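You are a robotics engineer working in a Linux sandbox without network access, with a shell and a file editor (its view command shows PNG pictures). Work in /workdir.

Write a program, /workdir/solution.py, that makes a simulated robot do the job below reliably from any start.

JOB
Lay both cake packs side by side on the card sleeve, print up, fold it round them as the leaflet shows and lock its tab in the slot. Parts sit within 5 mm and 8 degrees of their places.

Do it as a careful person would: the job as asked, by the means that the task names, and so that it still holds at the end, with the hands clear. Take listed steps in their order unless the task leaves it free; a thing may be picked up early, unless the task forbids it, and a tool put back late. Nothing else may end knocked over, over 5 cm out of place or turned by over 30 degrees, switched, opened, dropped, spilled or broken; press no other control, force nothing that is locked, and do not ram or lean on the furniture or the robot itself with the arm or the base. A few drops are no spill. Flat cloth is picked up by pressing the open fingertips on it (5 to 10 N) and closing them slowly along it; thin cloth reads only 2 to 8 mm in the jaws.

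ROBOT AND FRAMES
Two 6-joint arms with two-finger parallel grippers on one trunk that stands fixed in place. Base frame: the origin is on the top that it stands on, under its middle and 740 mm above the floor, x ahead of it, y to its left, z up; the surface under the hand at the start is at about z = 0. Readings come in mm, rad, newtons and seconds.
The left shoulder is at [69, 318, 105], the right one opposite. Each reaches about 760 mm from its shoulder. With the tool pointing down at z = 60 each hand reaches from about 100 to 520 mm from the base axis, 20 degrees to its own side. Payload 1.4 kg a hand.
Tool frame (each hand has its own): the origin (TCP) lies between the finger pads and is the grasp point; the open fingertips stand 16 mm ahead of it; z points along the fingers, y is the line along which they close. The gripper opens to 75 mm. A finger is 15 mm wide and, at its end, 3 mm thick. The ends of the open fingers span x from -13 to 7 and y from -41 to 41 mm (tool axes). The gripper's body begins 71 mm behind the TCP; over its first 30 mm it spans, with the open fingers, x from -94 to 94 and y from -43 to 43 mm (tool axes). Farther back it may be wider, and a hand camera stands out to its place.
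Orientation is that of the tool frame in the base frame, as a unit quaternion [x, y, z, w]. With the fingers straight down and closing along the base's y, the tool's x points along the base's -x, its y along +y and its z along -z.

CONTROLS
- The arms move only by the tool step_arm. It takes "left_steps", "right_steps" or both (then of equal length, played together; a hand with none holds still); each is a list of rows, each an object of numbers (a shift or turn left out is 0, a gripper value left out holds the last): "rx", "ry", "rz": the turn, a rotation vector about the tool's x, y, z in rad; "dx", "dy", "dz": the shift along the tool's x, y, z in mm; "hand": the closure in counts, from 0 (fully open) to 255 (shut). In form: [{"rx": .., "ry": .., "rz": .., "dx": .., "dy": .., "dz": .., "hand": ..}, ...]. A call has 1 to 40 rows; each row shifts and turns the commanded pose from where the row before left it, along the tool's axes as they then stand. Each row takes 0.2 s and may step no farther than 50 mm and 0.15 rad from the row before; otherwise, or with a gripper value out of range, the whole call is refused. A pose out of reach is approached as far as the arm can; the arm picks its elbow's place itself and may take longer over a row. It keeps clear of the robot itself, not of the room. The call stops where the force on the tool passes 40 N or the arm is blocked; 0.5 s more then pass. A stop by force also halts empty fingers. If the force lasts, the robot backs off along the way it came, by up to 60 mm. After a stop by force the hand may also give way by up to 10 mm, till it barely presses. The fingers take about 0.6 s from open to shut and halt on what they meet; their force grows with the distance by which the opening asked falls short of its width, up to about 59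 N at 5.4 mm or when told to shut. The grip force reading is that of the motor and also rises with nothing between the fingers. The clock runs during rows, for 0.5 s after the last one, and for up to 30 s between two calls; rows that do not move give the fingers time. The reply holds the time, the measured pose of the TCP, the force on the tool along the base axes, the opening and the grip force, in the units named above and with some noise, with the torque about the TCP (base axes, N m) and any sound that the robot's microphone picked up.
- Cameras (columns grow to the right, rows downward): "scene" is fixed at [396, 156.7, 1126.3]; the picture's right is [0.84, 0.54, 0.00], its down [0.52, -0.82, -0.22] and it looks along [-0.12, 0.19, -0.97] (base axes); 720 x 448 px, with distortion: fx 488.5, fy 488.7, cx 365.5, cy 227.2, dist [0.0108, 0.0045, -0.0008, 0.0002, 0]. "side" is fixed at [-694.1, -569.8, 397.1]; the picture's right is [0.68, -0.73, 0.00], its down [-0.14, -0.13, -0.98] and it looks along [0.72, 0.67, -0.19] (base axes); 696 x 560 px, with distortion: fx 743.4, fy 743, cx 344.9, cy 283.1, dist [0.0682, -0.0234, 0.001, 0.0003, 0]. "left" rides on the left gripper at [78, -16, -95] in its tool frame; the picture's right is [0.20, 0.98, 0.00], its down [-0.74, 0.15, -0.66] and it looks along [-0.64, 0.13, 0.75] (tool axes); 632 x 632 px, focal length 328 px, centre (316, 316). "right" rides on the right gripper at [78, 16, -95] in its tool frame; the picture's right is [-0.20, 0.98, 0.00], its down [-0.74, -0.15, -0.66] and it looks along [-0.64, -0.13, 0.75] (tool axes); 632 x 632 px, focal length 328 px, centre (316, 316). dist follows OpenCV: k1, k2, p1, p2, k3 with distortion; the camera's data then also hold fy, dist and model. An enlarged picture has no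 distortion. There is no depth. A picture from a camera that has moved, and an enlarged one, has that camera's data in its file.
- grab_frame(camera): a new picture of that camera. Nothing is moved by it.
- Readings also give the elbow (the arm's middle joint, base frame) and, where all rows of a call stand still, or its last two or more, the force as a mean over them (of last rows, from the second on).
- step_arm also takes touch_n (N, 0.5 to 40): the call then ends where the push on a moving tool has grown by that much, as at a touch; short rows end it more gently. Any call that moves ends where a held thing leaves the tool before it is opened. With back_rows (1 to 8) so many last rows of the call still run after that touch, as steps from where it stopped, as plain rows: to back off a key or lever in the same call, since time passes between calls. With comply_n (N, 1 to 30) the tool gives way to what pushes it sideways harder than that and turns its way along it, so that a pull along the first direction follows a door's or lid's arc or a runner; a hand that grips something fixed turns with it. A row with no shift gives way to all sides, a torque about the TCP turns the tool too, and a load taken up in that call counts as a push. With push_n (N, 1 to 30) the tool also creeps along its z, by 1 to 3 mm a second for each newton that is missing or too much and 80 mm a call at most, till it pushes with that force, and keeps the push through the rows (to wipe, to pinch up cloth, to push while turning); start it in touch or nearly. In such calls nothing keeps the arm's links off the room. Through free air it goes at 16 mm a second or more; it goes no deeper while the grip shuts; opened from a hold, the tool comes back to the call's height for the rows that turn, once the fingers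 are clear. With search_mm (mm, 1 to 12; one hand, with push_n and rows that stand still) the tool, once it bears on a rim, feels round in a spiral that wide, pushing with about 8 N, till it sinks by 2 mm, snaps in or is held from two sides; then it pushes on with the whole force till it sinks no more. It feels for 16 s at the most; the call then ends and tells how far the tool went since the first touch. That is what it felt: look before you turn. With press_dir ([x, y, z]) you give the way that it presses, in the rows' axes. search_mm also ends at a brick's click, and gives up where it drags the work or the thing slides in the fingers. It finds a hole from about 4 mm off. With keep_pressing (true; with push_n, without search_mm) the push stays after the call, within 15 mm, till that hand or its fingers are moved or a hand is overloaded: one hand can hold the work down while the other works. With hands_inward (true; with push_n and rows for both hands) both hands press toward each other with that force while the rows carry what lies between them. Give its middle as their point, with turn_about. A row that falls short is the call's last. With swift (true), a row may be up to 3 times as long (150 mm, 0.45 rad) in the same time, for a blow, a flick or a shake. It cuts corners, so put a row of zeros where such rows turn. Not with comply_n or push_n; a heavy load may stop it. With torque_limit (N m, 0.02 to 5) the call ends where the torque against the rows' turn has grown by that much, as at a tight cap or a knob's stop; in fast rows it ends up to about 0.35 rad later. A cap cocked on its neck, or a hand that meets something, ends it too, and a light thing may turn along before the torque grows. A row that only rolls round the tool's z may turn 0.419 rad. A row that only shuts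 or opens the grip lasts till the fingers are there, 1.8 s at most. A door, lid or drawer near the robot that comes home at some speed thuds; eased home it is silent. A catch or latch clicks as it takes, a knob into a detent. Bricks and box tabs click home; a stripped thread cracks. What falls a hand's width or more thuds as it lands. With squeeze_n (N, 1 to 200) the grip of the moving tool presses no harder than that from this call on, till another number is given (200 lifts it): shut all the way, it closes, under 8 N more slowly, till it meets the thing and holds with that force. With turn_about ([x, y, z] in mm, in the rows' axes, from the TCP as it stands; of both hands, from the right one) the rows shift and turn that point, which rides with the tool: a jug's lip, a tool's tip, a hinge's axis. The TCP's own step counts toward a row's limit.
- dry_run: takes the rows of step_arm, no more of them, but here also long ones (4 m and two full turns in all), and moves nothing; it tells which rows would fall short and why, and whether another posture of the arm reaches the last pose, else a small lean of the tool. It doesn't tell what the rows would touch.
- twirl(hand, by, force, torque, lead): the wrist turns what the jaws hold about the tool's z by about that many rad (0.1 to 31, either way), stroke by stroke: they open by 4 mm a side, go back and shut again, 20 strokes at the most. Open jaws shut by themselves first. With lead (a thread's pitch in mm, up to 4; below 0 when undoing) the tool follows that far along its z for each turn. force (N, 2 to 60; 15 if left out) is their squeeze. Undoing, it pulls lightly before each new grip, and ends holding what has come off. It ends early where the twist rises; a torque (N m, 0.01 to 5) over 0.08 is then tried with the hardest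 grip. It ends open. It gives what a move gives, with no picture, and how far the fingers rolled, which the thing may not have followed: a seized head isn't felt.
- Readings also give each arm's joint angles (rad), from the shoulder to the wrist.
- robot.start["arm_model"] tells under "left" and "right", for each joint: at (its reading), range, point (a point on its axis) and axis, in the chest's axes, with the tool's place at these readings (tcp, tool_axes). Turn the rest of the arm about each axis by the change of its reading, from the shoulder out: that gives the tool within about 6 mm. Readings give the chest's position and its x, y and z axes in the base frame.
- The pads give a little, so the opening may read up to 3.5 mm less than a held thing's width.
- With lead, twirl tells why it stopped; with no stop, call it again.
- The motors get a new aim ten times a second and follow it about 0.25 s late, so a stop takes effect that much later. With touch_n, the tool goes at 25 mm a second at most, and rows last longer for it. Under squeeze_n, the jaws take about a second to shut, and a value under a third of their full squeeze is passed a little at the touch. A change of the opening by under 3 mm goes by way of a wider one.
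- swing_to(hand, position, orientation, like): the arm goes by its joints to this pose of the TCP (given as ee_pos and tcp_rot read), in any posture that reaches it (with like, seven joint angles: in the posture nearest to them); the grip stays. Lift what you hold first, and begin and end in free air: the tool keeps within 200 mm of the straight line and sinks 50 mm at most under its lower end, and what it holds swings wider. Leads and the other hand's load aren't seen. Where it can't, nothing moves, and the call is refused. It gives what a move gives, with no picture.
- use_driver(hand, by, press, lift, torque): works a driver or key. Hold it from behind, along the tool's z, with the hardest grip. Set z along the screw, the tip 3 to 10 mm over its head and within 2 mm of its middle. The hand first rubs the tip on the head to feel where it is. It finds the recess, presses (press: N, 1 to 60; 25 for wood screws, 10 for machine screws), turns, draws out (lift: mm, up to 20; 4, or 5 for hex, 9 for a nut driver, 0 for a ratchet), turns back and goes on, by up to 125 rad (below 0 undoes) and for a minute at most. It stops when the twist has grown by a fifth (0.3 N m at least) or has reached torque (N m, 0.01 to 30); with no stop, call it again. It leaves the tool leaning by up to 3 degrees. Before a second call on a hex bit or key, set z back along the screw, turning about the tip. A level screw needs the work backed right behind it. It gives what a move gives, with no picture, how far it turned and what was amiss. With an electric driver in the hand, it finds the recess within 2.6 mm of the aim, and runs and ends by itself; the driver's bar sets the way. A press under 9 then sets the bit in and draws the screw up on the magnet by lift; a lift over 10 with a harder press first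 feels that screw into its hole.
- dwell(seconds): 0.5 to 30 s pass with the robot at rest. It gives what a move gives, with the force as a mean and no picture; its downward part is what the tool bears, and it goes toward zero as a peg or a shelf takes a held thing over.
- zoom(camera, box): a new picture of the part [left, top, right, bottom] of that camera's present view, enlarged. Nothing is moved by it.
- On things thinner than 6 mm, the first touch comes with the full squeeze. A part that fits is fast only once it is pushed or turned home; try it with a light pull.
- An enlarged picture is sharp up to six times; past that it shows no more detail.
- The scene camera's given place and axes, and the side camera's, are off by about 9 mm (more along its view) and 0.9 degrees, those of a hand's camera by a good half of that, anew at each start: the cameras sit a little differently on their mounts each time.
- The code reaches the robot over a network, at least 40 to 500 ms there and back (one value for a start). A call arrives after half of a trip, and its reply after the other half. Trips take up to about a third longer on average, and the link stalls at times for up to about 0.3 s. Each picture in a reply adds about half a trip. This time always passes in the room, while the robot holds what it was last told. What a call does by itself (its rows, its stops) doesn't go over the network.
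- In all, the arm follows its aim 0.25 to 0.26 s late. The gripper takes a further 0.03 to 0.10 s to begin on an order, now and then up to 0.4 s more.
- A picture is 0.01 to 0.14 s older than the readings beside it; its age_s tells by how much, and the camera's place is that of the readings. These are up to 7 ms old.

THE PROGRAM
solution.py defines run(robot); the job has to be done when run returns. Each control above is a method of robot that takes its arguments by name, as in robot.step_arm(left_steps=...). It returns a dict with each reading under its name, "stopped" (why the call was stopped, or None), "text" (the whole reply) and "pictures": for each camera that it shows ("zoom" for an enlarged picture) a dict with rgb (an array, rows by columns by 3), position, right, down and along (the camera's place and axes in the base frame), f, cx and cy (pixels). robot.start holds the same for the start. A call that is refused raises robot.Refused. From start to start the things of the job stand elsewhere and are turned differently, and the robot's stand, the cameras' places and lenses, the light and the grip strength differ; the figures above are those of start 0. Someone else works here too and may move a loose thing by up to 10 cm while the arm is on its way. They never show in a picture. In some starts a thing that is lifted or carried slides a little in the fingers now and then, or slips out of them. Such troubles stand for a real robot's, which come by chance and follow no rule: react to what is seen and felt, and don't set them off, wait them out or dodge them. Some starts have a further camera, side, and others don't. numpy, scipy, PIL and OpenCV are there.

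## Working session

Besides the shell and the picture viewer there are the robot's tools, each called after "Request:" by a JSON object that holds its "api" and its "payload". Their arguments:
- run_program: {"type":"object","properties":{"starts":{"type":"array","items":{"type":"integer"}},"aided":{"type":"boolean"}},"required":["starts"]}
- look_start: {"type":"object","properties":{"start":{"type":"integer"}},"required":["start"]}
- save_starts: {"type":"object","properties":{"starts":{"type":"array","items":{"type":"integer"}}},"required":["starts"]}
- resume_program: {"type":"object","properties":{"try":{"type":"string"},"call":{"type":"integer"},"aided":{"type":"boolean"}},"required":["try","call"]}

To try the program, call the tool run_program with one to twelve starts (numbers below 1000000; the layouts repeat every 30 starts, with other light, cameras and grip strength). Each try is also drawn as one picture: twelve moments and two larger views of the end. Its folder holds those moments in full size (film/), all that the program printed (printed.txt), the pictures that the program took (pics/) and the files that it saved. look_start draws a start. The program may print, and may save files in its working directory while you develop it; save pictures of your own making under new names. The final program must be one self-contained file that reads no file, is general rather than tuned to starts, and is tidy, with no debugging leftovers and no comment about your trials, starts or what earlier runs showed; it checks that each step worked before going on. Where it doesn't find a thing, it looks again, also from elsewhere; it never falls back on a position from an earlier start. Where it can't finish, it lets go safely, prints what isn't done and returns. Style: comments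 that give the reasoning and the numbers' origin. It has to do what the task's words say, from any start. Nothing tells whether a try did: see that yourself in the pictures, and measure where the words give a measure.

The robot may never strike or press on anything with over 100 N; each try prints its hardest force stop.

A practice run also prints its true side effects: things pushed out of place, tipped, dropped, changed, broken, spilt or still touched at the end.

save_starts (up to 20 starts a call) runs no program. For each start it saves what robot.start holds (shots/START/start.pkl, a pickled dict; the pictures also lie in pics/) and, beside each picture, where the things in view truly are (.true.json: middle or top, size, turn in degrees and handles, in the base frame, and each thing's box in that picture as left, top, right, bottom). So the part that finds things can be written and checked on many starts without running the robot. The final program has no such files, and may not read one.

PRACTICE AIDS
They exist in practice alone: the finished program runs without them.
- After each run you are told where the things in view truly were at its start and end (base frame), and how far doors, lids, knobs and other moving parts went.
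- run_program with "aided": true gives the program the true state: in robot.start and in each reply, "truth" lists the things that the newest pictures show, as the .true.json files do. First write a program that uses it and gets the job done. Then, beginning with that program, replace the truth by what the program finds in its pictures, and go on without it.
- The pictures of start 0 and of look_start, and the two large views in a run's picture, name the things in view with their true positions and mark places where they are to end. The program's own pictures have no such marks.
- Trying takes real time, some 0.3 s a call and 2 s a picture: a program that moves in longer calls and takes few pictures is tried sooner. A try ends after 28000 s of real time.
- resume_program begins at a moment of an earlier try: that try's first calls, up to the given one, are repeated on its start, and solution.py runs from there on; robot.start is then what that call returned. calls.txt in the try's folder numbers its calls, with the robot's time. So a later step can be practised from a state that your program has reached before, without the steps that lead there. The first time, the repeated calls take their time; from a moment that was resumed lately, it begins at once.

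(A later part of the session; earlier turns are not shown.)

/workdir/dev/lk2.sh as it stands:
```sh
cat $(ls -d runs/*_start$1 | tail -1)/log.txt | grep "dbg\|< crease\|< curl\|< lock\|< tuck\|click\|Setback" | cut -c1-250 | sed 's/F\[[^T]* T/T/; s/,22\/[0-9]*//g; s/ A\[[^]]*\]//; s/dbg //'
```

```bash
cd /workdir; bash dev/lk2.sh 102 | sed 's/ FNone//; s/ B\[[^]]*\]//; s/,2[0-9]\/[0-9]*//g' | cut -c1-140
```

```text
147 ('astride', 62) w26.0 miss2.8 T[372 468 120] f[0, 0, 20] P(-20.1,1.2) P(35.5,1.5)
152 ('astride', 18) w13.9 miss2.8 T[372 467 120] f[15, 12, 25] P(-20.6,0.3) P(35.0,0.6)
154 ('pinched', 0) w1.2 miss2.5 T[376 461 120] f[14, 12, 25] P(-20.6,0.3) P(35.0,0.6)
156 ('pinched', (30, 28, 65)) w1.2 miss1.5 T[376 461 120] f[30, 18, 74] P(-20.1,1.2) P(35.5,1.5)
158 ('pinched', (48, 42, 62)) w1.2 miss3.2 T[377 461 120] f[44, 34, 74] P(-20.6,0.3) P(35.5,1.5)
160 ('pinched', (62, 49, 52)) w1.2 miss1.6 T[378 461 120] f[49, 54, 61] P(-20.6,0.3) P(35.0,0.6)
162 ('pinched', (74, 53, 38)) w1.2 miss1.3 T[378 461 120] f[51, 70, 44] P(-20.6,0.3) P(34.1,1.1)
164 ('pinched', (85, 55, 25)) w1.2 miss2.2 T[378 460 120] f[58, 78, 30] P(-19.7,-0.2) P(35.0,0.6)
166 ('pinched', (60, 45, 58)) w1.2 miss1.4 T[378 460 120] f[46, 51, 66] P(-20.6,0.3) P(35.0,0.6)
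168 ('pinched', (40, 28, 88)) w1.2 miss1.5 T[369 475 119] f[30, 38, 86] P(-19.2,0.4) P(35.8,0.7)
170 ('pinched', (20, 12, 113)) w1.2 miss0.8 T[368 477 119] f[9, 24, 111] P(-20.1,0.9) P(35.0,1.2)
172 ('pinched', (1, 1, 135)) w1.2 miss1.4 T[369 478 119] f[1, -1, 138] P(-20.1,0.9) P(35.0,1.2)
174 ('pinched', 1) w26.0 miss9.3 T[368 479 119] f[0, 0, 160] P(-20.1,0.9) P(34.5,0.3)
176 ('pinched', 2) w26.0 miss5.6 T[368 479 119] f[0, 0, 131] P(-20.1,0.9) P(34.5,0.3)
178 ('pinched', 3) w26.0 miss2.7 T[368 478 119] f[3, 6, 92] P(-19.2,0.4) P(35.4,-0.2)
180 ('pinched', (14, 10, 92)) w26.0 miss2.9 T[368 478 119] f[7, 12, 86] P(-19.2,0.4) P(35.4,-0.2)
182 ('pinched', (26, 20, 85)) w26.0 miss1.7 T[368 478 119] f[7, 12, 86] P(-19.2,0.4) P(35.4,-0.2)
184 ('pinched', (38, 28, 79.0)) w26.0 miss0.8 T[368 478 119] f[7, 12, 86] P(-19.2,0.4) P(35.4,-0.2)
Setback: the card does not stay curled
194 ('astride', 62) w26.0 miss1.4 T[368 478 119] f[7, 12, 86] P(-19.2,0.4) P(35.4,-0.2)
203 ('astride', 18) w26.0 miss1.6 T[368 478 119] f[7, 12, 86] P(-19.2,0.4) P(35.4,-0.2)
205 ('pinched', 0) w1.6 miss1.1 T[368 480 119] f[7, 12, 86] P(-19.2,0.4) P(35.8,0.7)
207 ('pinched', (30, 28, 65)) w1.6 miss1.8 T[369 480 119] f[27, 32, 64] P(-19.2,0.4) P(35.8,0.7)
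209 ('pinched', (48, 42, 62)) w1.6 miss3.2 T[370 480 119] f[47, 45, 60] P(-18.7,1.2) P(35.4,2.1)
211 ('pinched', (62, 49, 52)) w1.6 miss3.5 T[370 477 120] f[59, 51, 53] P(-19.2,0.7) P(35.0,0.6)
213 ('pinched', (74, 53, 38)) w1.6 miss2.5 T[371 476 119] f[72, 54, 40] P(-19.2,0.4) P(34.5,0.3)
215 ('pinched', (85, 55, 25)) w1.6 miss1.9 T[372 476 120] f[82, 57, 27] P(-19.2,0.7) P(34.1,1.1)
217 ('pinched', (60, 45, 58)) w1.6 miss1.3 T[373 475 119] f[61, 42, 60] P(-18.4,-0.1) P(35.0,1.2)
219 ('pinched', (40, 28, 88)) w1.6 miss2.4 T[374 475 119] f[43, 23, 90] P(-17.9,0.8) P(35.0,1.2)
221 ('pinched', (20, 12, 113)) w1.6 miss3.5 T[372 476 119] f[20, 12, 113] P(-18.4,-0.1) P(34.5,0.3)
223 ('pinched', (1, 1, 135)) w1.6 miss3.1 T[371 477 119] f[0, 4, 133] P(-19.2,0.4) P(34.5,0.3)
225 ('pinched', 1) w26.0 miss5.6 T[378 466 119] f[0, 0, 103] P(-19.2,0.4) P(34.5,0.3)
227 ('pinched', 2) w26.0 miss1.5 T[378 465 119] f[1, 6, 85] P(-19.2,0.4) P(34.5,0.3)
229 ('pinched', 3) w26.0 miss2.3 T[378 465 119] f[1, 6, 75] P(-19.2,0.4) P(34.5,0.3)
231 ('pinched', (14, 10, 92)) w26.0 miss1.2 T[378 465 119] f[8, 9, 74] P(-18.4,-0.1) P(34.5,0.3)
233 ('pinched', (26, 20, 85)) w26.0 miss1.9 T[378 465 119] f[8, 9, 74] P(-18.4,-0.1) P(34.5,0.3)
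235 ('pinched', (38, 28, 79.0)) w26.0 miss1.5 T[378 465 119] f[8, 9, 74] P(-18.4,-0.1) P(34.5,0.3)
Setback: the card does not stay curled
245 ('astride', 62) w25.7 miss1.5 T[378 465 119] f[8, 9, 74] P(-18.4,-0.1) P(34.5,0.3)
251 ('astride', 18) w25.7 miss0.9 T[378 465 119] f[8, 9, 74] P(-18.4,-0.1) P(34.5,0.3)
253 ('pinched', 0) w1.2 miss2.5 T[379 467 119] f[7, 8, 73] P(-16.5,1.1) P(35.4,2.1)
255 ('pinched', (30, 28, 65)) w1.2 miss1.8 T[379 467 120] f[31, 27, 65] P(-16.1,0.1) P(35.5,1.5)
257 ('pinched', (48, 42, 62)) w1.2 miss1.7 T[380 467 120] f[48, 42, 62] P(-15.6,0.9) P(35.5,1.5)
259 ('pinched', (62, 49, 52)) w1.2 miss2.9 T[379 465 120] f[62, 49, 52] P(-15.6,0.9) P(35.0,0.6)
261 ('pinched', (74, 53, 38)) w1.2 miss3.1 T[379 465 120] f[74, 53, 39] P(-15.6,0.9) P(35.0,0.6)
263 ('pinched', (85, 55, 25)) w1.2 miss2.9 T[379 465 120] f[85, 55, 26] P(-15.6,0.9) P(34.1,1.1)
265 ('pinched', (60, 45, 58)) w1.2 miss3.2 T[379 464 119] f[60, 44, 59] P(-15.6,0.7) P(35.0,1.2)
267 ('pinched', (40, 28, 88)) w1.2 miss3.1 T[380 464 119] f[41, 27, 88] P(-15.6,0.7) P(35.4,2.1)
269 ('pinched', (20, 12, 113)) w1.2 miss2.9 T[380 464 119] f[19, 14, 112] P(-15.6,0.7) P(35.4,2.1)
271 ('pinched', (1, 1, 135)) w1.2 miss2.4 T[380 464 119] f[0, 3, 134] P(-15.6,0.7) P(35.0,1.2)
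273 ('pinched', 1) w25.7 miss7.3 T[388 453 119] f[0, 0, 103] P(-15.6,0.7) P(35.4,2.1)
275 ('pinched', 2) w25.7 miss1.3 T[389 452 119] f[1, 6, 85] P(-16.5,1.1) P(34.6,2.6)
277 ('pinched', 3) w25.7 miss1.1 T[388 452 119] f[1, 6, 71] P(-15.6,0.7) P(34.1,1.7)
279 ('pinched', (14, 10, 92)) w25.7 miss1.1 T[388 453 120] f[9, 8, 70] P(-16.5,1.4) P(34.6,2.0)
281 ('pinched', (26, 20, 85)) w25.7 miss1.7 T[388 453 120] f[9, 8, 70] P(-16.5,1.4) P(34.6,2.0)
283 ('pinched', (38, 28, 79.0)) w25.7 miss2.7 T[388 453 120] f[9, 8, 70] P(-16.5,1.4) P(34.6,2.0)
Setback: the card does not stay curled
293 ('astride', 62) w26.0 miss1.5 T[388 453 120] f[9, 8, 70] P(-16.5,1.4) P(34.6,2.0)
302 ('astride', 18) w26.0 miss1.7 T[388 453 120] f[9, 8, 70] P(-16.5,1.4) P(34.6,2.0)
304 ('pinched', 0) w1.6 miss1.9 T[387 454 120] f[8, 8, 70] P(-15.6,0.9) P(34.6,2.0)
306 ('pinched', (30, 28, 65)) w1.6 miss2.8 T[387 455 120] f[31, 26, 65] P(-15.6,0.9) P(34.1,1.1)
308 ('pinched', (48, 42, 62)) w1.6 miss2.2 T[387 455 120] f[52, 37, 63] P(-16.5,1.4) P(33.7,2.5)
310 ('pinched', (62, 49, 52)) w1.6 miss2.4 T[387 454 120] f[65, 44, 53] P(-15.6,0.9) P(34.6,2.0)
312 ('pinched', (74, 53, 38)) w1.6 miss2.6 T[387 454 120] f[75, 50, 40] P(-15.6,0.9) P(34.1,1.1)
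314 ('pinched', (85, 55, 25)) w1.6 miss4.3 T[387 454 120] f[87, 50, 28] P(-15.6,0.9) P(34.6,2.0)
316 ('pinched', (60, 45, 58)) w1.6 miss3.1 T[387 454 120] f[65, 38, 59] P(-16.1,0.1) P(34.1,1.1)
318 ('pinched', (40, 28, 88)) w1.6 miss2.8 T[388 454 120] f[44, 24, 88] P(-15.6,0.9) P(34.6,2.0)
320 ('pinched', (20, 12, 113)) w1.6 miss1.9 T[388 454 120] f[21, 12, 112] P(-15.6,0.9) P(34.6,2.0)
322 ('pinched', (1, 1, 135)) w1.6 miss3.9 T[389 455 119] f[0, 3, 134] P(-16.5,1.1) P(34.1,1.7)
324 ('pinched', 1) w26.4 miss11.3 T[396 444 119] f[0, 0, 105] P(-16.5,1.1) P(34.1,1.7)
326 ('pinched', 2) w26.0 miss3.1 T[397 442 120] f[2, 6, 85] P(-15.6,0.9) P(34.1,1.1)
328 ('pinched', 3) w26.0 miss4.5 T[397 442 120] f[2, 6, 72] P(-15.6,0.9) P(34.1,1.1)
330 ('pinched', (14, 10, 92)) w26.0 miss5.0 T[397 442 120] f[11, 8, 69] P(-15.6,0.9) P(34.6,2.0)
332 ('pinched', (26, 20, 85)) w26.0 miss5.0 T[397 442 120] f[11, 8, 69] P(-15.6,0.9) P(34.6,2.0)
334 ('pinched', (38, 28, 79.0)) w26.0 miss3.4 T[397 442 120] f[11, 8, 69] P(-15.6,0.9) P(34.6,2.0)
Setback: the card does not stay curled
344 ('astride', 62) w26.0 miss0.9 T[397 442 120] f[11, 8, 69] P(-15.6,0.9) P(34.6,2.0)
353 ('astride', 18) w26.0 miss2.9 T[397 442 120] f[11, 8, 69] P(-15.6,0.9) P(34.6,2.0)
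355 ('pinched', 0) w1.6 miss3.6 T[396 445 121] f[10, 10, 69] P(-15.1,2.1) P(36.0,1.7)
357 ('pinched', (30, 28, 65)) w1.6 miss3.4 T[396 445 121] f[30, 29, 64] P(-15.1,2.1) P(35.2,2.2)
359 ('pinched', (48, 42, 62)) w1.6 miss3.0 T[395 445 121] f[51, 39, 62] P(-16.5,1.7) P(33.8,1.9)
361 ('pinched', (62, 49, 52)) w1.6 miss3.0 T[395 444 121] tilt1 f[65, 45, 53] P(-15.1,2.1 tilt1) P(35.2,2.2 tilt1)
363 ('pinched', (74, 53, 38)) w1.6 miss4.0 T[394 443 121] tilt1 f[76, 49, 39] P(-15.6,1.2 tilt1) P(35.2,2.2 tilt1)
365 ('pinched', (85, 55, 25)) w1.6 miss7.4 T[397 441 121] tilt1 f[89, 46, 29] P(-15.1,2.1 tilt1) P(35.2,2.2 tilt1)
367 ('pinched', (60, 45, 58)) w1.6 miss4.1 T[396 441 120] f[64, 40, 59] P(-16.5,1.4) P(33.7,2.5)
369 ('pinched', (40, 28, 88)) w1.6 miss2.4 T[396 441 120] f[43, 24, 89] P(-16.5,1.4) P(33.7,2.5)
371 ('pinched', (20, 12, 113)) w1.6 miss3.4 T[398 442 120] f[20, 13, 112] P(-16.0,2.3) P(33.7,2.5)
373 ('pinched', (1, 1, 135)) w1.6 miss3.6 T[399 443 120] f[0, 3, 134] P(-16.0,2.3) P(34.2,3.3)
375 ('pinched', 1) w26.4 miss9.6 T[406 431 120] f[0, 0, 103] P(-16.0,2.3) P(33.7,2.5)
377 ('pinched', 2) w26.0 miss2.8 T[407 429 120] f[1, 6, 84] P(-15.1,1.8) P(34.6,2.0)
379 ('pinched', 3) w26.0 miss4.0 T[407 429 120] f[2, 6, 71] P(-15.1,1.8) P(34.6,2.0)
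381 ('pinched', (14, 10, 92)) w26.0 miss2.3 T[407 429 121] f[7, 8, 70] P(-15.1,2.1) P(35.2,2.2)
383 ('pinched', (26, 20, 85)) w26.0 miss3.0 T[407 429 121] f[7, 8, 70] P(-15.1,2.1) P(35.2,2.2)
385 ('pinched', (38, 28, 79.0)) w26.0 miss3.9 T[407 429 121] f[7, 8, 70] P(-15.1,2.1) P(35.2,2.2)
Setback: the card does not stay curled
395 ('astride', 62) w25.7 miss1.9 T[407 429 121] f[7, 8, 70] P(-15.1,2.1) P(35.2,2.2)
404 ('astride', 18) w25.7 miss1.3 T[407 429 121] f[7, 8, 70] P(-15.1,2.1) P(35.2,2.2)
406 ('pinched', 0) w1.6 miss2.1 T[407 429 121] f[7, 8, 69] P(-15.6,1.2) P(35.2,2.2)
408 ('pinched', (30, 28, 65)) w1.6 miss2.3 T[408 430 121] f[31, 26, 65] P(-15.9,2.6) P(34.3,2.7)
410 ('pinched', (48, 42, 62)) w1.6 miss3.2 T[408 429 121] f[51, 37, 64] P(-15.1,2.1) P(35.2,2.2)
412 ('pinched', (62, 49, 52)) w1.6 miss4.6 T[408 429 121] tilt1 f[66, 43, 54] P(-15.1,2.1 tilt1) P(35.2,2.2 tilt1)
414 ('pinched', (74, 53, 38)) w1.6 miss4.8 T[408 429 120] f[77, 47, 41] P(-16.0,2.3) P(34.2,3.3)
416 ('pinched', (85, 55, 25)) w1.6 miss8.3 T[412 427 121] tilt1 f[86, 49, 30] P(-15.9,2.6 tilt1) P(34.3,2.7 tilt1)
418 ('pinched', (60, 45, 58)) w1.6 miss4.3 T[411 426 120] tilt1 f[64, 38, 62] P(-16.0,2.3 tilt1) P(34.2,3.3 tilt1)
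420 ('pinched', (40, 28, 88)) w1.6 miss2.7 T[411 426 120] f[43, 22, 91] P(-16.5,1.4) P(33.7,2.5)
422 ('pinched', (20, 12, 113)) w1.6 miss4.5 T[409 428 120] tilt1 f[20, 12, 112] P(-15.6,0.9 tilt1) P(34.6,2.0 tilt1)
424 ('pinched', (1, 1, 135)) w1.6 miss3.4 T[410 429 120] f[0, 3, 134] P(-16.0,2.3) P(34.2,3.3)
426 ('pinched', 1) w26.0 miss7.1 T[418 416 120] f[0, 0, 103] P(-15.1,1.8) P(34.6,2.0)
428 ('pinched', 2) w26.0 miss2.1 T[418 415 120] f[1, 6, 85] P(-15.6,0.9) P(34.6,2.0)
430 ('pinched', 3) w26.0 miss5.3 T[418 415 120] f[2, 6, 70] P(-15.6,0.9) P(34.6,2.0)
432 ('pinched', (14, 10, 92)) w26.0 miss1.3 T[418 416 121] f[8, 8, 69] P(-15.1,2.1) P(35.2,2.2)
434 ('pinched', (26, 20, 85)) w26.0 miss1.6 T[418 416 121] f[8, 8, 69] P(-15.1,2.1) P(35.2,2.2)
436 ('pinched', (38, 28, 79.0)) w26.0 miss2.4 T[418 416 121] f[8, 8, 69] P(-15.1,2.1) P(35.2,2.2)
Setback: the card does not stay curled
446 ('astride', 62) w26.0 miss1.9 T[418 416 121] f[8, 8, 69] P(-15.1,2.1) P(35.2,2.2)
453 ('astride', 18) w26.0 miss1.0 T[418 416 121] f[8, 8, 69] P(-15.1,2.1) P(35.2,2.2)
455 ('pinched', 0) w1.6 miss2.1 T[418 419 121] f[8, 8, 68] P(-14.6,2.9) P(35.7,3.1)
457 ('pinched', (30, 28, 65)) w1.6 miss1.9 T[419 418 122] f[30, 28, 65] P(-14.5,3.2) P(36.3,3.3)
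459 ('pinched', (48, 42, 62)) w1.6 miss2.7 T[419 418 121] f[50, 40, 63] P(-14.1,3.8) P(35.3,4.4)
461 ('pinched', (62, 49, 52)) w1.6 miss3.2 T[419 418 121] tilt1 f[65, 46, 53] P(-14.9,4.3 tilt1) P(35.3,4.4 tilt1)
463 ('pinched', (74, 53, 38)) w1.6 miss4.5 T[418 417 121] tilt1 f[76, 49, 40] P(-15.4,3.4 tilt1) P(34.8,3.6 tilt1)
465 ('pinched', (85, 55, 25)) w1.6 miss7.7 T[423 415 121] tilt1 f[88, 47, 30] P(-16.3,4.0 tilt1) P(34.0,4.1 tilt1)
467 ('pinched', (60, 45, 58)) w1.6 miss3.9 T[421 413 121] tilt1 f[64, 39, 60] P(-15.4,3.4 tilt1) P(34.8,3.6 tilt1)
469 ('pinched', (40, 28, 88)) w1.6 miss3.1 T[421 413 121] tilt1 f[42, 25, 89] P(-15.4,3.4 tilt1) P(34.8,3.6 tilt1)
471 ('pinched', (20, 12, 113)) w1.6 miss3.1 T[421 414 121] f[19, 13, 113] P(-16.3,4.0) P(33.4,3.2)
473 ('pinched', (1, 1, 135)) w1.6 miss3.0 T[421 414 121] f[0, 2, 134] P(-15.4,3.4) P(34.3,2.7)
475 ('pinched', 1) w26.0 miss5.3 T[428 404 121] f[0, 0, 103] P(-15.4,3.4) P(34.3,2.7)
477 ('pinched', 2) w26.0 miss3.8 T[430 402 121] f[0, 5, 87] P(-15.4,3.4) P(34.8,3.6)
479 ('pinched', 3) w26.0 miss2.4 T[429 402 121] f[1, 6, 70] P(-15.9,2.6) P(34.3,2.7)
481 ('pinched', (14, 10, 92)) w26.0 miss3.6 T[429 403 122] f[7, 8, 69] P(-15.4,3.7) P(34.0,3.5)
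483 ('pinched', (26, 20, 85)) w26.0 miss3.1 T[429 403 122] f[7, 8, 69] P(-15.4,3.7) P(34.0,3.5)
485 ('pinched', (38, 28, 79.0)) w26.0 miss3.1 T[429 403 122] f[7, 8, 69] P(-15.4,3.7) P(34.0,3.5)
Setback: the card does not stay curled
495 ('astride', 62) w26.0 miss1.3 T[429 403 122] f[7, 8, 69] P(-15.4,3.7) P(34.0,3.5)
504 ('astride', 18) w26.0 miss1.0 T[429 403 122] f[7, 8, 69] P(-15.4,3.7) P(34.0,3.5)
506 ('pinched', 0) w1.6 miss1.8 T[429 403 122] f[7, 8, 68] P(-15.4,3.7) P(34.9,3.0)
508 ('pinched', (30, 28, 65)) w1.6 miss0.6 T[429 403 122] f[31, 25, 66] P(-15.4,3.7) P(34.6,4.3)
510 ('pinched', (48, 42, 62)) w1.6 miss2.4 T[428 402 122] f[50, 38, 64] P(-15.4,3.7) P(34.6,4.3)
512 ('pinched', (62, 49, 52)) w1.6 miss3.4 T[428 402 122] f[64, 44, 55] P(-15.4,3.7) P(34.6,4.3)
514 ('pinched', (74, 53, 38)) w1.6 miss4.6 T[427 402 123] f[75, 49, 41] P(-15.3,4.0) P(34.6,3.7)
516 ('pinched', (85, 55, 25)) w1.6 miss8.7 T[428 402 123] f[88, 46, 30] P(-15.8,3.1) P(34.6,3.7)
518 ('pinched', (60, 45, 58)) w1.6 miss1.8 T[428 401 122] f[62, 41, 60] P(-15.4,3.7) P(34.0,3.5)
520 ('pinched', (40, 28, 88)) w1.6 miss2.4 T[429 401 122] f[42, 25, 88] P(-15.4,3.7) P(34.0,3.5)
522 ('pinched', (20, 12, 113)) w1.6 miss2.7 T[429 402 122] f[20, 13, 112] P(-15.4,3.7) P(34.0,3.5)
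524 ('pinched', (1, 1, 135)) w1.6 miss2.2 T[430 402 122] f[0, 3, 134] P(-15.4,3.7) P(34.9,3.0)
526 ('pinched', 1) w26.4 miss5.5 T[439 390 122] f[0, 0, 101] P(-15.4,3.7) P(34.6,4.3)
528 ('pinched', 2) w26.0 miss2.4 T[440 389 122] f[0, 6, 86] P(-15.4,3.7) P(34.6,4.3)
530 ('pinched', 3) w26.4 miss3.1 T[439 389 122] f[1, 6, 69] P(-15.9,2.9) P(34.0,3.5)
532 ('pinched', (14, 10, 92)) w26.0 miss1.4 T[439 390 123] f[8, 8, 68] P(-15.3,4.0) P(34.6,3.7)
534 ('pinched', (26, 20, 85)) w26.0 miss0.8 T[439 390 123] f[8, 8, 68] P(-15.3,4.0) P(34.6,3.7)
536 ('pinched', (38, 28, 79.0)) w26.0 miss3.0 T[439 390 123] f[8, 8, 68] P(-15.3,4.0) P(34.6,3.7)
Setback: the card does not stay curled
546 ('astride', 62) w26.0 miss2.3 T[439 390 123] f[8, 8, 68] P(-15.3,4.0) P(34.6,3.7)
555 ('astride', 18) w26.0 miss1.5 T[439 390 123] f[8, 8, 68] P(-15.3,4.0) P(34.6,3.7)
557 ('pinched', 0) w1.6 miss1.5 T[437 392 123] f[7, 9, 68] P(-14.5,3.4) P(35.5,3.2)
559 ('pinched', (30, 28, 65)) w1.6 miss2.5 T[437 392 124] f[32, 25, 66] P(-14.4,3.7) P(35.2,4.0)
561 ('pinched', (48, 42, 62)) w1.6 miss3.7 T[436 391 123] f[51, 37, 63] P(-15.0,2.6) P(34.6,3.7)
563 ('pinched', (62, 49, 52)) w1.6 miss4.1 T[436 390 123] f[66, 42, 54] P(-15.3,4.0) P(35.2,4.6)
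565 ('pinched', (74, 53, 38)) w1.6 miss5.0 T[436 390 123] f[78, 46, 41] P(-15.3,4.0) P(34.6,3.7)
567 ('pinched', (85, 55, 25)) w1.6 miss8.4 T[437 389 123] tilt1 f[89, 46, 29] P(-15.3,4.0 tilt1) P(34.6,3.7 tilt1)
569 ('pinched', (60, 45, 58)) w1.6 miss4.7 T[436 388 123] tilt1 f[67, 35, 61] P(-15.8,3.1 tilt1) P(34.6,3.7 tilt1)
571 ('pinched', (40, 28, 88)) w1.6 miss2.3 T[437 388 123] f[44, 23, 89] P(-15.3,4.0) P(34.6,3.7)
573 ('pinched', (20, 12, 113)) w1.6 miss2.7 T[438 389 122] f[19, 14, 111] P(-15.4,3.7) P(34.6,4.3)
575 ('pinched', (1, 1, 135)) w1.6 miss2.2 T[439 389 123] f[0, 3, 134] P(-15.0,2.6) P(34.6,3.7)
577 ('pinched', 1) w25.4 miss5.1 T[449 375 123] f[0, 0, 102] P(-15.3,4.0) P(34.6,3.7)
579 ('pinched', 2) w25.4 miss1.6 T[450 374 123] f[0, 7, 84] P(-15.3,4.0) P(34.6,3.7)
581 ('pinched', 3) w25.4 miss3.4 T[449 375 123] f[1, 7, 68] P(-15.8,3.1) P(34.6,3.7)
583 ('pinched', (14, 10, 92)) w25.4 miss2.4 T[448 377 124] f[7, 8, 68] P(-15.8,3.4) P(33.9,3.7)
585 ('pinched', (26, 20, 85)) w25.4 miss2.6 T[448 377 124] f[7, 8, 68] P(-15.8,3.4) P(33.9,3.7)
587 ('pinched', (38, 28, 79.0)) w25.4 miss3.2 T[448 377 124] f[7, 8, 68] P(-15.8,3.4) P(33.9,3.7)
Setback: the card does not stay curled
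598 ('astride', 62) w25.7 miss2.3 T[448 377 124] f[7, 8, 68] P(-15.8,3.4) P(33.9,3.7)
603 ('astride', 18) w25.7 miss1.0 T[448 377 124] f[7, 8, 68] P(-15.8,3.4) P(33.9,3.7)
605 ('pinched', 0) w1.6 miss3.3 T[448 379 125] f[6, 8, 67] P(-16.5,4.3) P(35.3,3.4)
607 ('pinched', (30, 28, 65)) w1.6 miss4.0 T[450 379 125] f[28, 28, 66] P(-15.2,4.5) P(35.3,3.4)
609 ('pinched', (48, 42, 62)) w1.6 miss3.9 T[451 379 125] f[47, 41, 64] P(-15.7,3.7) P(35.3,3.4)
611 ('pinched', (62, 49, 52)) w1.6 miss4.8 T[452 379 125] f[60, 48, 54] P(-15.2,4.5) P(35.1,4.7)
Setback: the hand cannot reach that far
    raise Setback('it kept going wrong')
<run_path>.Setback: it kept going wrong
```

```bash
cd /workdir; ls; wc -l src/*; cat dev/build.sh; cat src/a_geometry.py src/b_things.py
```

```text
__pycache__
bak
dev
log.txt
pics
runs
shots
solution.py
src
start0
view
   182 src/a_geometry.py
   261 src/b_things.py
   378 src/c_belief.py
   412 src/d_plans.py
   113 src/e_motion.py
   273 src/f_cell.py
   528 src/g_job.py
  2147 total
#!/bin/bash
# usage: build.sh [dev files...]
cd /workdir; cat src/[a-z]_*.py "$@" > solution.py; python3 -m py_compile solution.py && wc -l solution.py
"""Twin pack: lay two cake packs on a card sleeve, fold it round them and lock its tab.

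One arm does the job:
  1. find table, leaflet, sleeve and packs, and calibrate the arm on them with its camera;
  2. slide the sleeve to where the hand has room for the whole fold;
  3. lay the packs on the base panel and close the gap between them;
  4. pinch the tab wall and crease the hinges, so that the card stays curled;
  5. push the curled card over the packs and steer the tab into its slot.

Lengths are in mm and poses are 4 x 4 matrices; most functions take whole arrays of them.
"""
from contextlib import suppress

import cv2
import numpy as np
from scipy.ndimage import map_coordinates
from scipy.sparse import coo_matrix
from scipy.sparse.csgraph import dijkstra
from scipy.spatial.transform import Rotation


class Setback(Exception):
    """A step did not come off. It may be tried again after a new look."""


# ------------------------------------------------------------------------------ geometry

X, Y, Z = range(3)
rad, inv, norm = np.radians, np.linalg.inv, np.linalg.norm


def shift(x=0.0, y=0.0, z=0.0):
    x, y, z = np.broadcast_arrays(x, y, z)
    T = np.zeros(x.shape + (4, 4)) + np.eye(4)
    T[..., X, 3], T[..., Y, 3], T[..., Z, 3] = x, y, z
    return T


def turn(axis, angle):
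    T = np.zeros(np.shape(angle) + (4, 4)) + np.eye(4)
    i, j = (axis + 1) % 3, (axis + 2) % 3
    T[..., i, i] = T[..., j, j] = np.cos(angle)
    T[..., j, i] = np.sin(angle)
    T[..., i, j] = -T[..., j, i]
    return T


def flat(spot):
    """The pose on the table for [x, y, yaw]."""
    spot = np.asarray(spot, float)
    return shift(spot[..., 0], spot[..., 1]) @ turn(Z, spot[..., 2])


def spot_of(T):
    return np.stack([T[..., X, 3], T[..., Y, 3], np.arctan2(T[..., Y, X], T[..., X, X])], -1)


def pose(v):
    """The pose for [x, y, z, rotation vector]."""
    T = shift(v[..., 0], v[..., 1], v[..., 2])
    R = Rotation.from_rotvec(v[..., 3:].reshape(-1, 3)).as_matrix()
    T[..., :3, :3] = R.reshape(v.shape[:-1] + (3, 3))
    return T


def vector_of(T):
    return np.r_[T[:3, 3], Rotation.from_matrix(T[:3, :3]).as_rotvec()]


def placed(T, points):
    """Points (n x 3) given in the frames T, in the frame that T is given in."""
    return np.asarray(points, float) @ np.swapaxes(T[..., :3, :3], -1, -2) + T[..., None, :3, 3]


def wrapped(angle, period=2 * np.pi):
    return (angle + period / 2) % period - period / 2


def grid(*axes):
    return np.stack(np.meshgrid(*axes, indexing='ij'), -1).reshape(-1, len(axes)).astype(float)


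def box_distance(points, half):
    """Signed distance from a box round the origin with these half sizes."""
    d = np.abs(points) - half
    return norm(np.maximum(d, 0), axis=-1) + np.minimum(d.max(-1), 0)


def straight(A, B, step=15.0, angle=0.1):
    """Poses along the straight way from A (left out) to B."""
    v = vector_of(inv(A) @ B)
    n = int(max(norm(v[:3]) / step, norm(v[3:]) / angle)) + 1
    return A @ pose(np.arange(1, n + 1)[:, None] / n * v)


def between(waypoints, steps):
    """Rows that lead through the waypoints, no column changing by more than its step."""
    waypoints = np.array(waypoints, float)
    return np.concatenate([np.linspace(a, b, int(np.max(np.abs(b - a) / steps)) + 2)[1:]
                           for a, b in zip(waypoints, waypoints[1:])])


def search(score, middle, spread, rounds=40, crowd=150):
    """The best point of a rugged score, by differential evolution."""
    rng = np.random.default_rng(0)
    x = middle + rng.normal(size=(4 * crowd, len(middle))) * spread
    x[0] = middle
    s = score(x)
    keep = np.argsort(-s)[:crowd]
    x, s = x[keep], s[keep]
    for _ in range(rounds):
        good = x[np.argsort(-s)[rng.integers(crowd // 8, size=crowd)]]
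        a, b = x[rng.integers(crowd, size=(2, crowd))]
        trial = x + rng.uniform(0.3, 0.9, (crowd, 1)) * (good - x + a - b)
        t = score(trial)
        better = t > s
        x[better], s[better] = trial[better], t[better]
    return x[s.argmax()], s.max()


# ------------------------------------------------------------------------------- the arm

# Link lengths and joint ranges are those of robot.start['arm_model'], whose third joint is
# fixed and is left out. side is +1 for the left arm and -1 for the right one.
JOINT_LOW = np.array([-2.583, -1.536, 0.035, -1.536, 0.035, -2.059])
JOINT_HIGH = np.array([3.019, 2.059, 3.054, 1.536, 3.107, 2.059])
WRIST_TO_TOOL = turn(Y, np.pi / 2) @ shift(44, 0, 166.3)
TIP = 16.0      # the fingertips stand this far ahead of the TCP
OPEN = 75.0
DOWN = np.array([0.0, 0.0, -1.0])
STIFFNESS = np.array([100, 100, 100, 10, 10, 10])   # N m per rad that a joint trails its command


def arm_base(side):
    return np.array([60.0, 300.0 * side])


def links(q, side):
    """The frames of upper arm, forearm, wrist and tool."""
    q = np.moveaxis(q, -1, 0)
    upper = shift(*arm_base(side), 105) @ turn(Z, -side * q[0]) @ shift(20) @ turn(Y, q[1])
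    fore = upper @ shift(z=264) @ turn(Y, q[2] - np.pi / 2)
    wrist = fore @ shift(245, 0, 60) @ turn(Y, q[3])
    tool = wrist @ shift(74) @ turn(Z, side * (q[4] - np.pi / 2)) @ turn(X, -side * q[5])
    return upper, fore, wrist, tool @ WRIST_TO_TOOL


def joints_for(tool, side):
    """The joint angles, elbow up, for a pose of the tool; nan where it is out of reach."""
    T = shift(*-arm_base(side), -105) @ tool @ inv(WRIST_TO_TOOL)
    swing = np.arctan2(T[..., Y, 3], T[..., X, 3])
    T = turn(Z, -swing) @ T
    yaw = np.arcsin(np.clip(T[..., Y, X], -1, 1))
    pitch = wrapped(np.arctan2(-T[..., Z, X], T[..., X, X]) - np.pi / 2) + np.pi / 2
    rest = turn(Z, -yaw) @ turn(Y, -pitch) @ T
    roll = np.arctan2(rest[..., Z, Y], rest[..., Y, Y])
    out, up = T[..., X, 3] - 20 - 74 * np.cos(pitch), T[..., Z, 3] + 74 * np.sin(pitch)
    a, b, c = 264, np.hypot(245, 60), np.hypot(out, up)
    with np.errstate(invalid='ignore'):
        shoulder = np.arctan2(out, up) - np.arccos((a * a + c * c - b * b) / (2 * a * c))
        elbow = np.arccos((c * c - a * a - b * b) / (2 * a * b)) + np.arctan2(60, 245)
    return np.stack([-side * swing, shoulder, elbow, pitch - shoulder - elbow + np.pi / 2,
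                     np.pi / 2 + side * yaw, -side * roll], -1)


def bearing(q, side, force):
    """How far the command has to be ahead of a posture for the fingertips to push with a force."""
    near = q[..., None, :] + np.r_[np.zeros((1, 6)), 1e-4 * np.eye(6)]
    tips = placed(links(near, side)[-1], [[0, 0, TIP]])[..., 0, :] / 1000
    levers = (tips[..., 1:, :] - tips[..., :1, :]) / 1e-4
    return (levers * np.asarray(force)[..., None, :]).sum(-1) / STIFFNESS


def slack(q):
    """How far (rad) the joints are from the ends of their ranges."""
    room = np.minimum(q - JOINT_LOW, JOINT_HIGH - q)
    # A nearly stretched elbow turns small errors of reach into large ones of angle.
    room[..., 2] -= 0.6 * (q[..., 2] < np.pi / 2)
    # joints_for holds only with the wrist in front of the base's axis and not bent over backwards.
    shoulder, fore, pitch = np.moveaxis(np.cumsum(q[..., 1:4], -1), -1, 0)
    out = 20 + 264 * np.sin(shoulder) + 245 * np.sin(fore) - 60 * np.cos(fore) + 74 * np.sin(pitch)
    return np.nan_to_num(np.min([room.min(-1), (out - 50) / 400, pitch - 0.5], 0), nan=-9.0)


# ---------------------------------------------------------------------------- the things

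# The sleeve's frame lies under the middle of its base panel, with x toward the hinges.
# Its panels are base, side wall, top and tab wall; all sizes are measured on the parts.
PANELS = np.array([121.0, 43.6, 106.9, 41.0])
CARD_WIDTH, CARD = 80.0, 2.0
FLAT_FOLDS = rad([0.0, 0.0, 20.0])      # the tab wall comes slightly raised
SLEEVE_ENDS = (-60.5, 252.0)
SLOT, TAB = -46.5, 3.0                  # the 4 mm slot's middle, and the tab's length
PACK = np.array([120.0, 50.0, 40.0])
PACK_PLACES = np.array([32.5, -17.5])   # touching, between the side wall and the slot

# Sleeve and packs as six boxes, and the thing (0 sleeve, 1 and 2 packs) that each belongs to.
BOX_HALF = np.array([[length, CARD_WIDTH, CARD] for length in PANELS] + [PACK, PACK]) / 2
BOX_THING = np.array([0, 0, 0, 0, 1, 2])
GREEN, YELLOW = 0, 1
BOX_COLOUR = np.minimum(BOX_THING, YELLOW)
CORNERS = grid([-1, 1], [-1, 1], [-1, 1])

# The leaflet is a 420 x 306 mm sheet that leans at 60 degrees; its stand reaches 193 mm back.
# Its frame lies at the middle of the lower edge, with y pointing to the back.
LEAFLET_FACE = turn(X, rad(60))
LEAFLET_CORNERS = np.array([[-210, 0, 0], [210, 0, 0], [210, 306, 0], [-210, 306, 0]])
# Spots of the print (across, up the sheet) that are green, yellow and blank.
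LEAFLET_PRINT = (
    [(90, 42), (165, 42), (90, 90), (165, 90), (127, 67), (-25, 93), (-59, 51), (-66, 88),
     (12, 97), (-152, 194), (-180, 183), (-124, 206), (165, 213), (-179, 64), (73, 181)],
    [(110, 110), (155, 110), (110, 21), (155, 21), (1, 51), (-25, 44), (28, 60), (-75, 197),
     (-17, 261)],
    [(58, 70), (195, 77), (-152, 140), (-52, 155), (141, 158), (-159, 233), (41, 246),
     (-152, 22), (41, 291), (141, 255), (35, 20), (-105, 110)])


def panel_frames(folds):
    """The middles of the four panels in the sleeve's frame, for three hinge angles."""
    T = shift(np.zeros(folds.shape[:-1]), 0, CARD / 2)
    frames = [T]
    for i in range(3):
        T = T @ shift(PANELS[i] / 2) @ turn(Y, -folds[..., i]) @ shift(PANELS[i + 1] / 2)
        frames.append(T)
    return np.stack(frames, -3)


def leaflet_distance(points, leaflet):
    """Distance from the wedge that the leaflet and its stand take up."""
    x, y, z = np.moveaxis(placed(inv(flat(leaflet)), points), -1, 0)
    beside = np.abs(x) - 210
    before = np.maximum(np.maximum(z * 0.5 - y * 0.866, y - 193), z - 265)
    return np.where((beside > 0) & (before > 0), np.hypot(beside, before),
                    np.maximum(beside, before))


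# ------------------------------------------------------------------------------ pictures

class Picture:
    """A camera's picture, its lens and its colours as they differ from the table's."""

    def __init__(self, data):
        self.given = shift(*data['position'])
        axes = np.array([data['right'], data['down'], data['along']]).T
        self.given[:3, :3] = Rotation.from_matrix(axes).as_matrix()
        self.focal = np.array([data['f'], data.get('fy') or data['f']])
        self.centre = np.array([data['cx'], data['cy']]) - 0.5
        self.distortion = np.zeros(5) if data.get('dist') is None else np.array(data['dist'])
        self.rgb = np.asarray(data['rgb'], np.float32)
        self.size = np.array(self.rgb.shape[1::-1])

    def pixels(self, camera, points):
        """Where points show when the camera has this pose; far outside if behind it."""
        P = placed(inv(camera), points)
        depth = P[..., Z]
        x, y = (np.clip(P[..., i] / np.maximum(depth, 1), -2, 2) for i in (X, Y))
        k1, k2, p1, p2, k3 = self.distortion
        r2 = x * x + y * y
        g = 1 + r2 * (k1 + r2 * (k2 + r2 * k3))
        uv = np.stack([x * g + 2 * p1 * x * y + p2 * (r2 + 2 * x * x),
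                       y * g + 2 * p2 * x * y + p1 * (r2 + 2 * y * y)], -1)
        return np.where(((depth > 10) & (r2 < 2.2))[..., None], uv * self.focal + self.centre, -999)

    def shows(self, uv, border=0):
        return ((uv >= border) & (uv <= self.size - 1 - border)).all(-1)

    def at(self, image, uv, outside=False):
        ij = np.clip(np.rint(uv).astype(int), 0, self.size - 1)
        return np.where(self.shows(uv), image[ij[..., 1], ij[..., 0]], outside)

    def sort_colours(self, camera, table_points):
        """Colour ratios don't change with shade, and the table's take out the camera's cast."""
        red, green, blue = cv2.split(cv2.GaussianBlur(self.rgb, (0, 0), 0.8) + 4)
        maps = np.log(green / red), np.log(green / blue), (red + green + blue) / 3
        uv = self.pixels(camera, table_points)
        u, v, light = (self.at(m, uv) for m in maps)
        beige = (u > -0.25) & (u < 0.08) & (v > 0.08) & (v < 0.36) & (light > 45)
        if beige.sum() < 10:
            raise Setback('the picture shows no table')
        beige &= light > 0.75 * np.median(light[beige])
        u0, v0, light0 = (np.median(m[beige]) for m in (u, v, light))
        u, v, self.light = maps[0] - u0, maps[1] - v0, maps[2] / light0
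        # Against the table the card has u = 0.5, a pack v = 0.3 to 0.9, the floor u = -0.08.
        self.hue = np.stack([u, v])
        self.mask = np.stack([(u > 0.3) & (v > -0.15), (v > 0.27) & (u < 0.12)])
        # The robot's parts are dark; so are the card's cut edges, but those are thin.
        dark = (self.light < np.where(v < -0.04, 0.5, 0.3)) & ~self.mask.any(0)
        self.dark = cv2.morphologyEx(dark.astype(np.uint8), cv2.MORPH_OPEN, np.ones((5, 5))) > 0
        # These are linear in the share that a thing has of a pixel, so they don't shift edges.
        red, green, blue = cv2.split(self.rgb)
        self.tint = np.stack([green - np.exp(u0) * red, green - np.exp(v0) * blue]) / light0
        return self

    def blot(self, camera, outline):
        """A mask of what a flat or convex thing with these corners covers."""
        mask = np.zeros(self.light.shape, np.uint8)
        between = np.linspace(0, 1, 12)[:, None, None, None]
        points = between * outline[:, None] + (1 - between) * outline
        uv = self.pixels(camera, points.reshape(-1, 3))
        uv = uv[uv[:, 0] > -999]
        if len(uv):
            cv2.fillConvexPoly(mask, cv2.convexHull(uv.astype(np.int32)), 1)
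        return mask > 0


def on_table(xy, height=0.0):
    return np.concatenate([xy, np.full(xy.shape[:-1] + (1,), height)], -1)


def softened(mask, pixels=1.5):
    return cv2.GaussianBlur(mask.astype(np.float32), (0, 0), pixels)


def leaflet_blot(picture, camera, leaflet):
    return picture.blot(camera, placed(flat(leaflet) @ LEAFLET_FACE, LEAFLET_CORNERS))


def gripper_blot(picture, mount, width):
    """A mask of what the fingers and the gripper's body hide from the hand's camera."""
    finger = np.array([[x, y, z] for back, thick, z in ((-7, 4, 17), (-66, 26, -48))
                       for x in (back, 8) for y in (-1, thick)]) + [0, width / 2, 0]
    parts = finger, finger * [1, -1, 1], grid([-92, 12], [-72, 72], [-62, -75])
    return np.any([picture.blot(mount, part) for part in parts], 0)


def find_leaflet(picture, camera, near=None):
    """The leaflet's spot, by its print, and the share of the print that matches there."""
    u, v = picture.hue
    green, yellow = picture.mask[GREEN] | (u > 0.25) & (v > -0.12), picture.mask[YELLOW]
    blank = (v < -0.05) & (u < 0.2) & (picture.light > 0.55)
    spots = on_table(np.concatenate(LEAFLET_PRINT).astype(float))
    kinds = np.repeat(range(3), [len(s) for s in LEAFLET_PRINT])

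    def scorer(blur):
        maps = [softened(m, blur) for m in (green, yellow, blank)]

        def score(leaflet):
            face = flat(leaflet) @ LEAFLET_FACE
            uv = picture.pixels(camera, placed(face, spots))
            shares = [picture.at(m, uv[:, kinds == k]).mean(-1) for k, m in enumerate(maps)]
            facing = ((camera[:3, 3] - face[:, :3, 3]) * face[:, :3, Z]).sum(-1) > 0
            return np.cbrt(np.prod(shares, 0)) * facing
        return score

    if near is None:
        # Its green drawings lie low on the sheet, so green spots tell where to try.
        xy = grid(np.arange(-650, 750, 24), np.arange(-750, 750, 24))
        xy = xy[picture.at(softened(green, 4), picture.pixels(camera, on_table(xy, 60))) > 0.3]
        yaw = rad(np.arange(0, 360, 6))
        tried = flat(np.c_[np.repeat(xy, len(yaw), 0), np.tile(yaw, len(xy))])
        tried = spot_of(np.concatenate([tried @ shift(-127, -33), tried @ shift(25, -46)]))
        if not len(tried):
            return np.zeros(3), 0.0
        near = tried[np.argsort(-scorer(4)(tried))[:4]]
    sharp = scorer(1.5)
    return max((search(sharp, spot, [15, 15, 0.08], 20, 60) for spot in np.atleast_2d(near)),
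               key=lambda found: found[1])


def table_votes(picture, camera, leaflet, standing):
    """For each pixel, how much it speaks for or against being table."""
    # The floor can be of the table's colour, but a sharp edge parts them. So the table is
    # the smooth beige that reaches in between the things that stand on it.
    u, v = (softened(hue) for hue in picture.hue)
    logs = np.log(cv2.GaussianBlur(picture.rgb, (0, 0), 1.5) + 8)
    slope = np.hypot(*np.gradient(logs, axis=(0, 1))).max(-1)
    sheet = leaflet_blot(picture, camera, leaflet)
    feet = placed(flat(leaflet), LEAFLET_CORNERS[:2])[:, :2]
    sure = picture.blot(camera, on_table(np.r_[feet, standing, [arm_base(1), arm_base(-1), [0, 0]]]))
    beige = (np.abs(u) < 0.1) & (v > -0.08) & (v < 0.14) & ~sheet
    smooth = beige & (slope < 0.009 + np.median(slope[beige & sure]))
    _, labels = cv2.connectedComponents(cv2.erode(smooth.astype(np.uint8), np.ones((4, 4))))
    seeds = np.bincount(labels[sure], minlength=labels.max() + 1) > 40
    grown = cv2.dilate((seeds[labels] & (labels > 0)).astype(np.uint8), np.ones((9, 9))) > 0
    unsure = picture.dark | picture.mask.any(0) | sheet | (labels > 0)
    return np.where(grown | sure, 1.0, np.where(unsure, 0, -0.3))


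class Table:
    """The table top: a rectangle given by the normals of its edges and their offsets."""

    def __init__(self, pictures, camera, leaflet, standing):
        steps = np.arange(-1000, 1000, 8)
        cells, middle, best = on_table(grid(steps, steps)), len(steps) // 2, -np.inf
        # The arm hides a different part in each picture, so the best vote counts.
        votes = np.max([p.at(table_votes(p, camera, leaflet, standing), p.pixels(camera, cells))
                        for p in pictures], 0).astype(np.float32).reshape(len(steps), -1) - 0.03
        for degrees in range(90):
            turned = cv2.warpAffine(votes, cv2.getRotationMatrix2D((middle, middle), -degrees, 1),
                                    votes.shape, borderValue=-0.03)
            # The mast stands on the table, so the rectangle is grown from the origin.
            ends = [[middle - 15, middle + 15], [middle - 15, middle + 15]]
            for axis in (0, 1) * 3:
                low, high = ends[1 - axis]
                sums = np.cumsum(np.moveaxis(turned, axis, 0)[:, low:high].sum(1))
                ends[axis] = [sums[:middle].argmin() + 1, sums[middle:].argmax() + middle + 1]
            total = turned[slice(*ends[0]), slice(*ends[1])].sum()
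            if total > best:
                best, (x, y) = total, (np.array(ends) - middle - 0.5) * 8
                axes = turn(Z, rad(degrees))[:2, :2].T
                self.normals = np.concatenate([axes, -axes])
                self.offsets = np.array([x[1], y[1], -x[0], -y[0]])

    def inside(self, xy):
        """How far points lie inside each of the four edges."""
        return self.offsets - xy[..., :2] @ self.normals.T


def find_oblong(picture, camera, colour, size, ignored):
    """The spot of the best oblong of this colour and size, and the share of it that shows."""
    mask = picture.mask[colour] & ~ignored
    if colour == YELLOW:
        mask = (picture.hue[1] > 0.17) & (picture.hue[0] < 0.1) & ~ignored & (
            softened(mask, 6) > 0.02)
    bare = (np.abs(picture.hue) < 0.1).all(0) & ~picture.dark & ~ignored
    fill, out = softened(mask) - 0.7 * softened(bare), softened(mask)
    half = np.asarray(size) / 2
    inner = grid(np.linspace(-0.92, 0.92, 14), [-0.75, -0.25, 0.25, 0.75], [1]) * half
    rim = np.r_[grid(np.linspace(-1, 1, 10), [-1, 1], [0]), grid([-1, 1], [-0.6, 0, 0.6], [0])]
    # A tall thing's sides show too, so its rim is looked for that much farther out.
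    rim *= half + 5 + 0.4 * half[Z]

    def score(spots):
        T = flat(spots) @ shift(z=half[Z])
        return (picture.at(fill, picture.pixels(camera, placed(T, inner))).mean(-1)
                - 0.5 * picture.at(out, picture.pixels(camera, placed(T, rim))).mean(-1))

    xy = grid(np.arange(-500, 750, 16), np.arange(-850, 850, 16))
    xy = xy[picture.at(out, picture.pixels(camera, on_table(xy, size[Z]))) > 0.5]
    if not len(xy):
        return np.zeros(3), 0.0
    yaw = rad(np.arange(0, 180, 10))
    tried = np.c_[np.repeat(xy, len(yaw), 0), np.tile(yaw, len(xy))]
    return search(score, tried[score(tried).argmax()], [15, 15, 0.1], 20, 60)


def slot_showing(picture, camera, sleeve):
    """How clearly a sleeve at this spot shows a bright slot with green card on both sides."""
    across = grid(np.arange(-78, -28, 0.5), np.linspace(-14, 14, 9), [CARD])
    uv = picture.pixels(camera, placed(flat(sleeve), across))
    green = picture.at(picture.hue[GREEN], uv).reshape(-1, 9).mean(1)
    beside = np.minimum(green[:-28], green[28:])
    return float((beside - green[14:-14])[beside > 0.3].max(initial=0))
```

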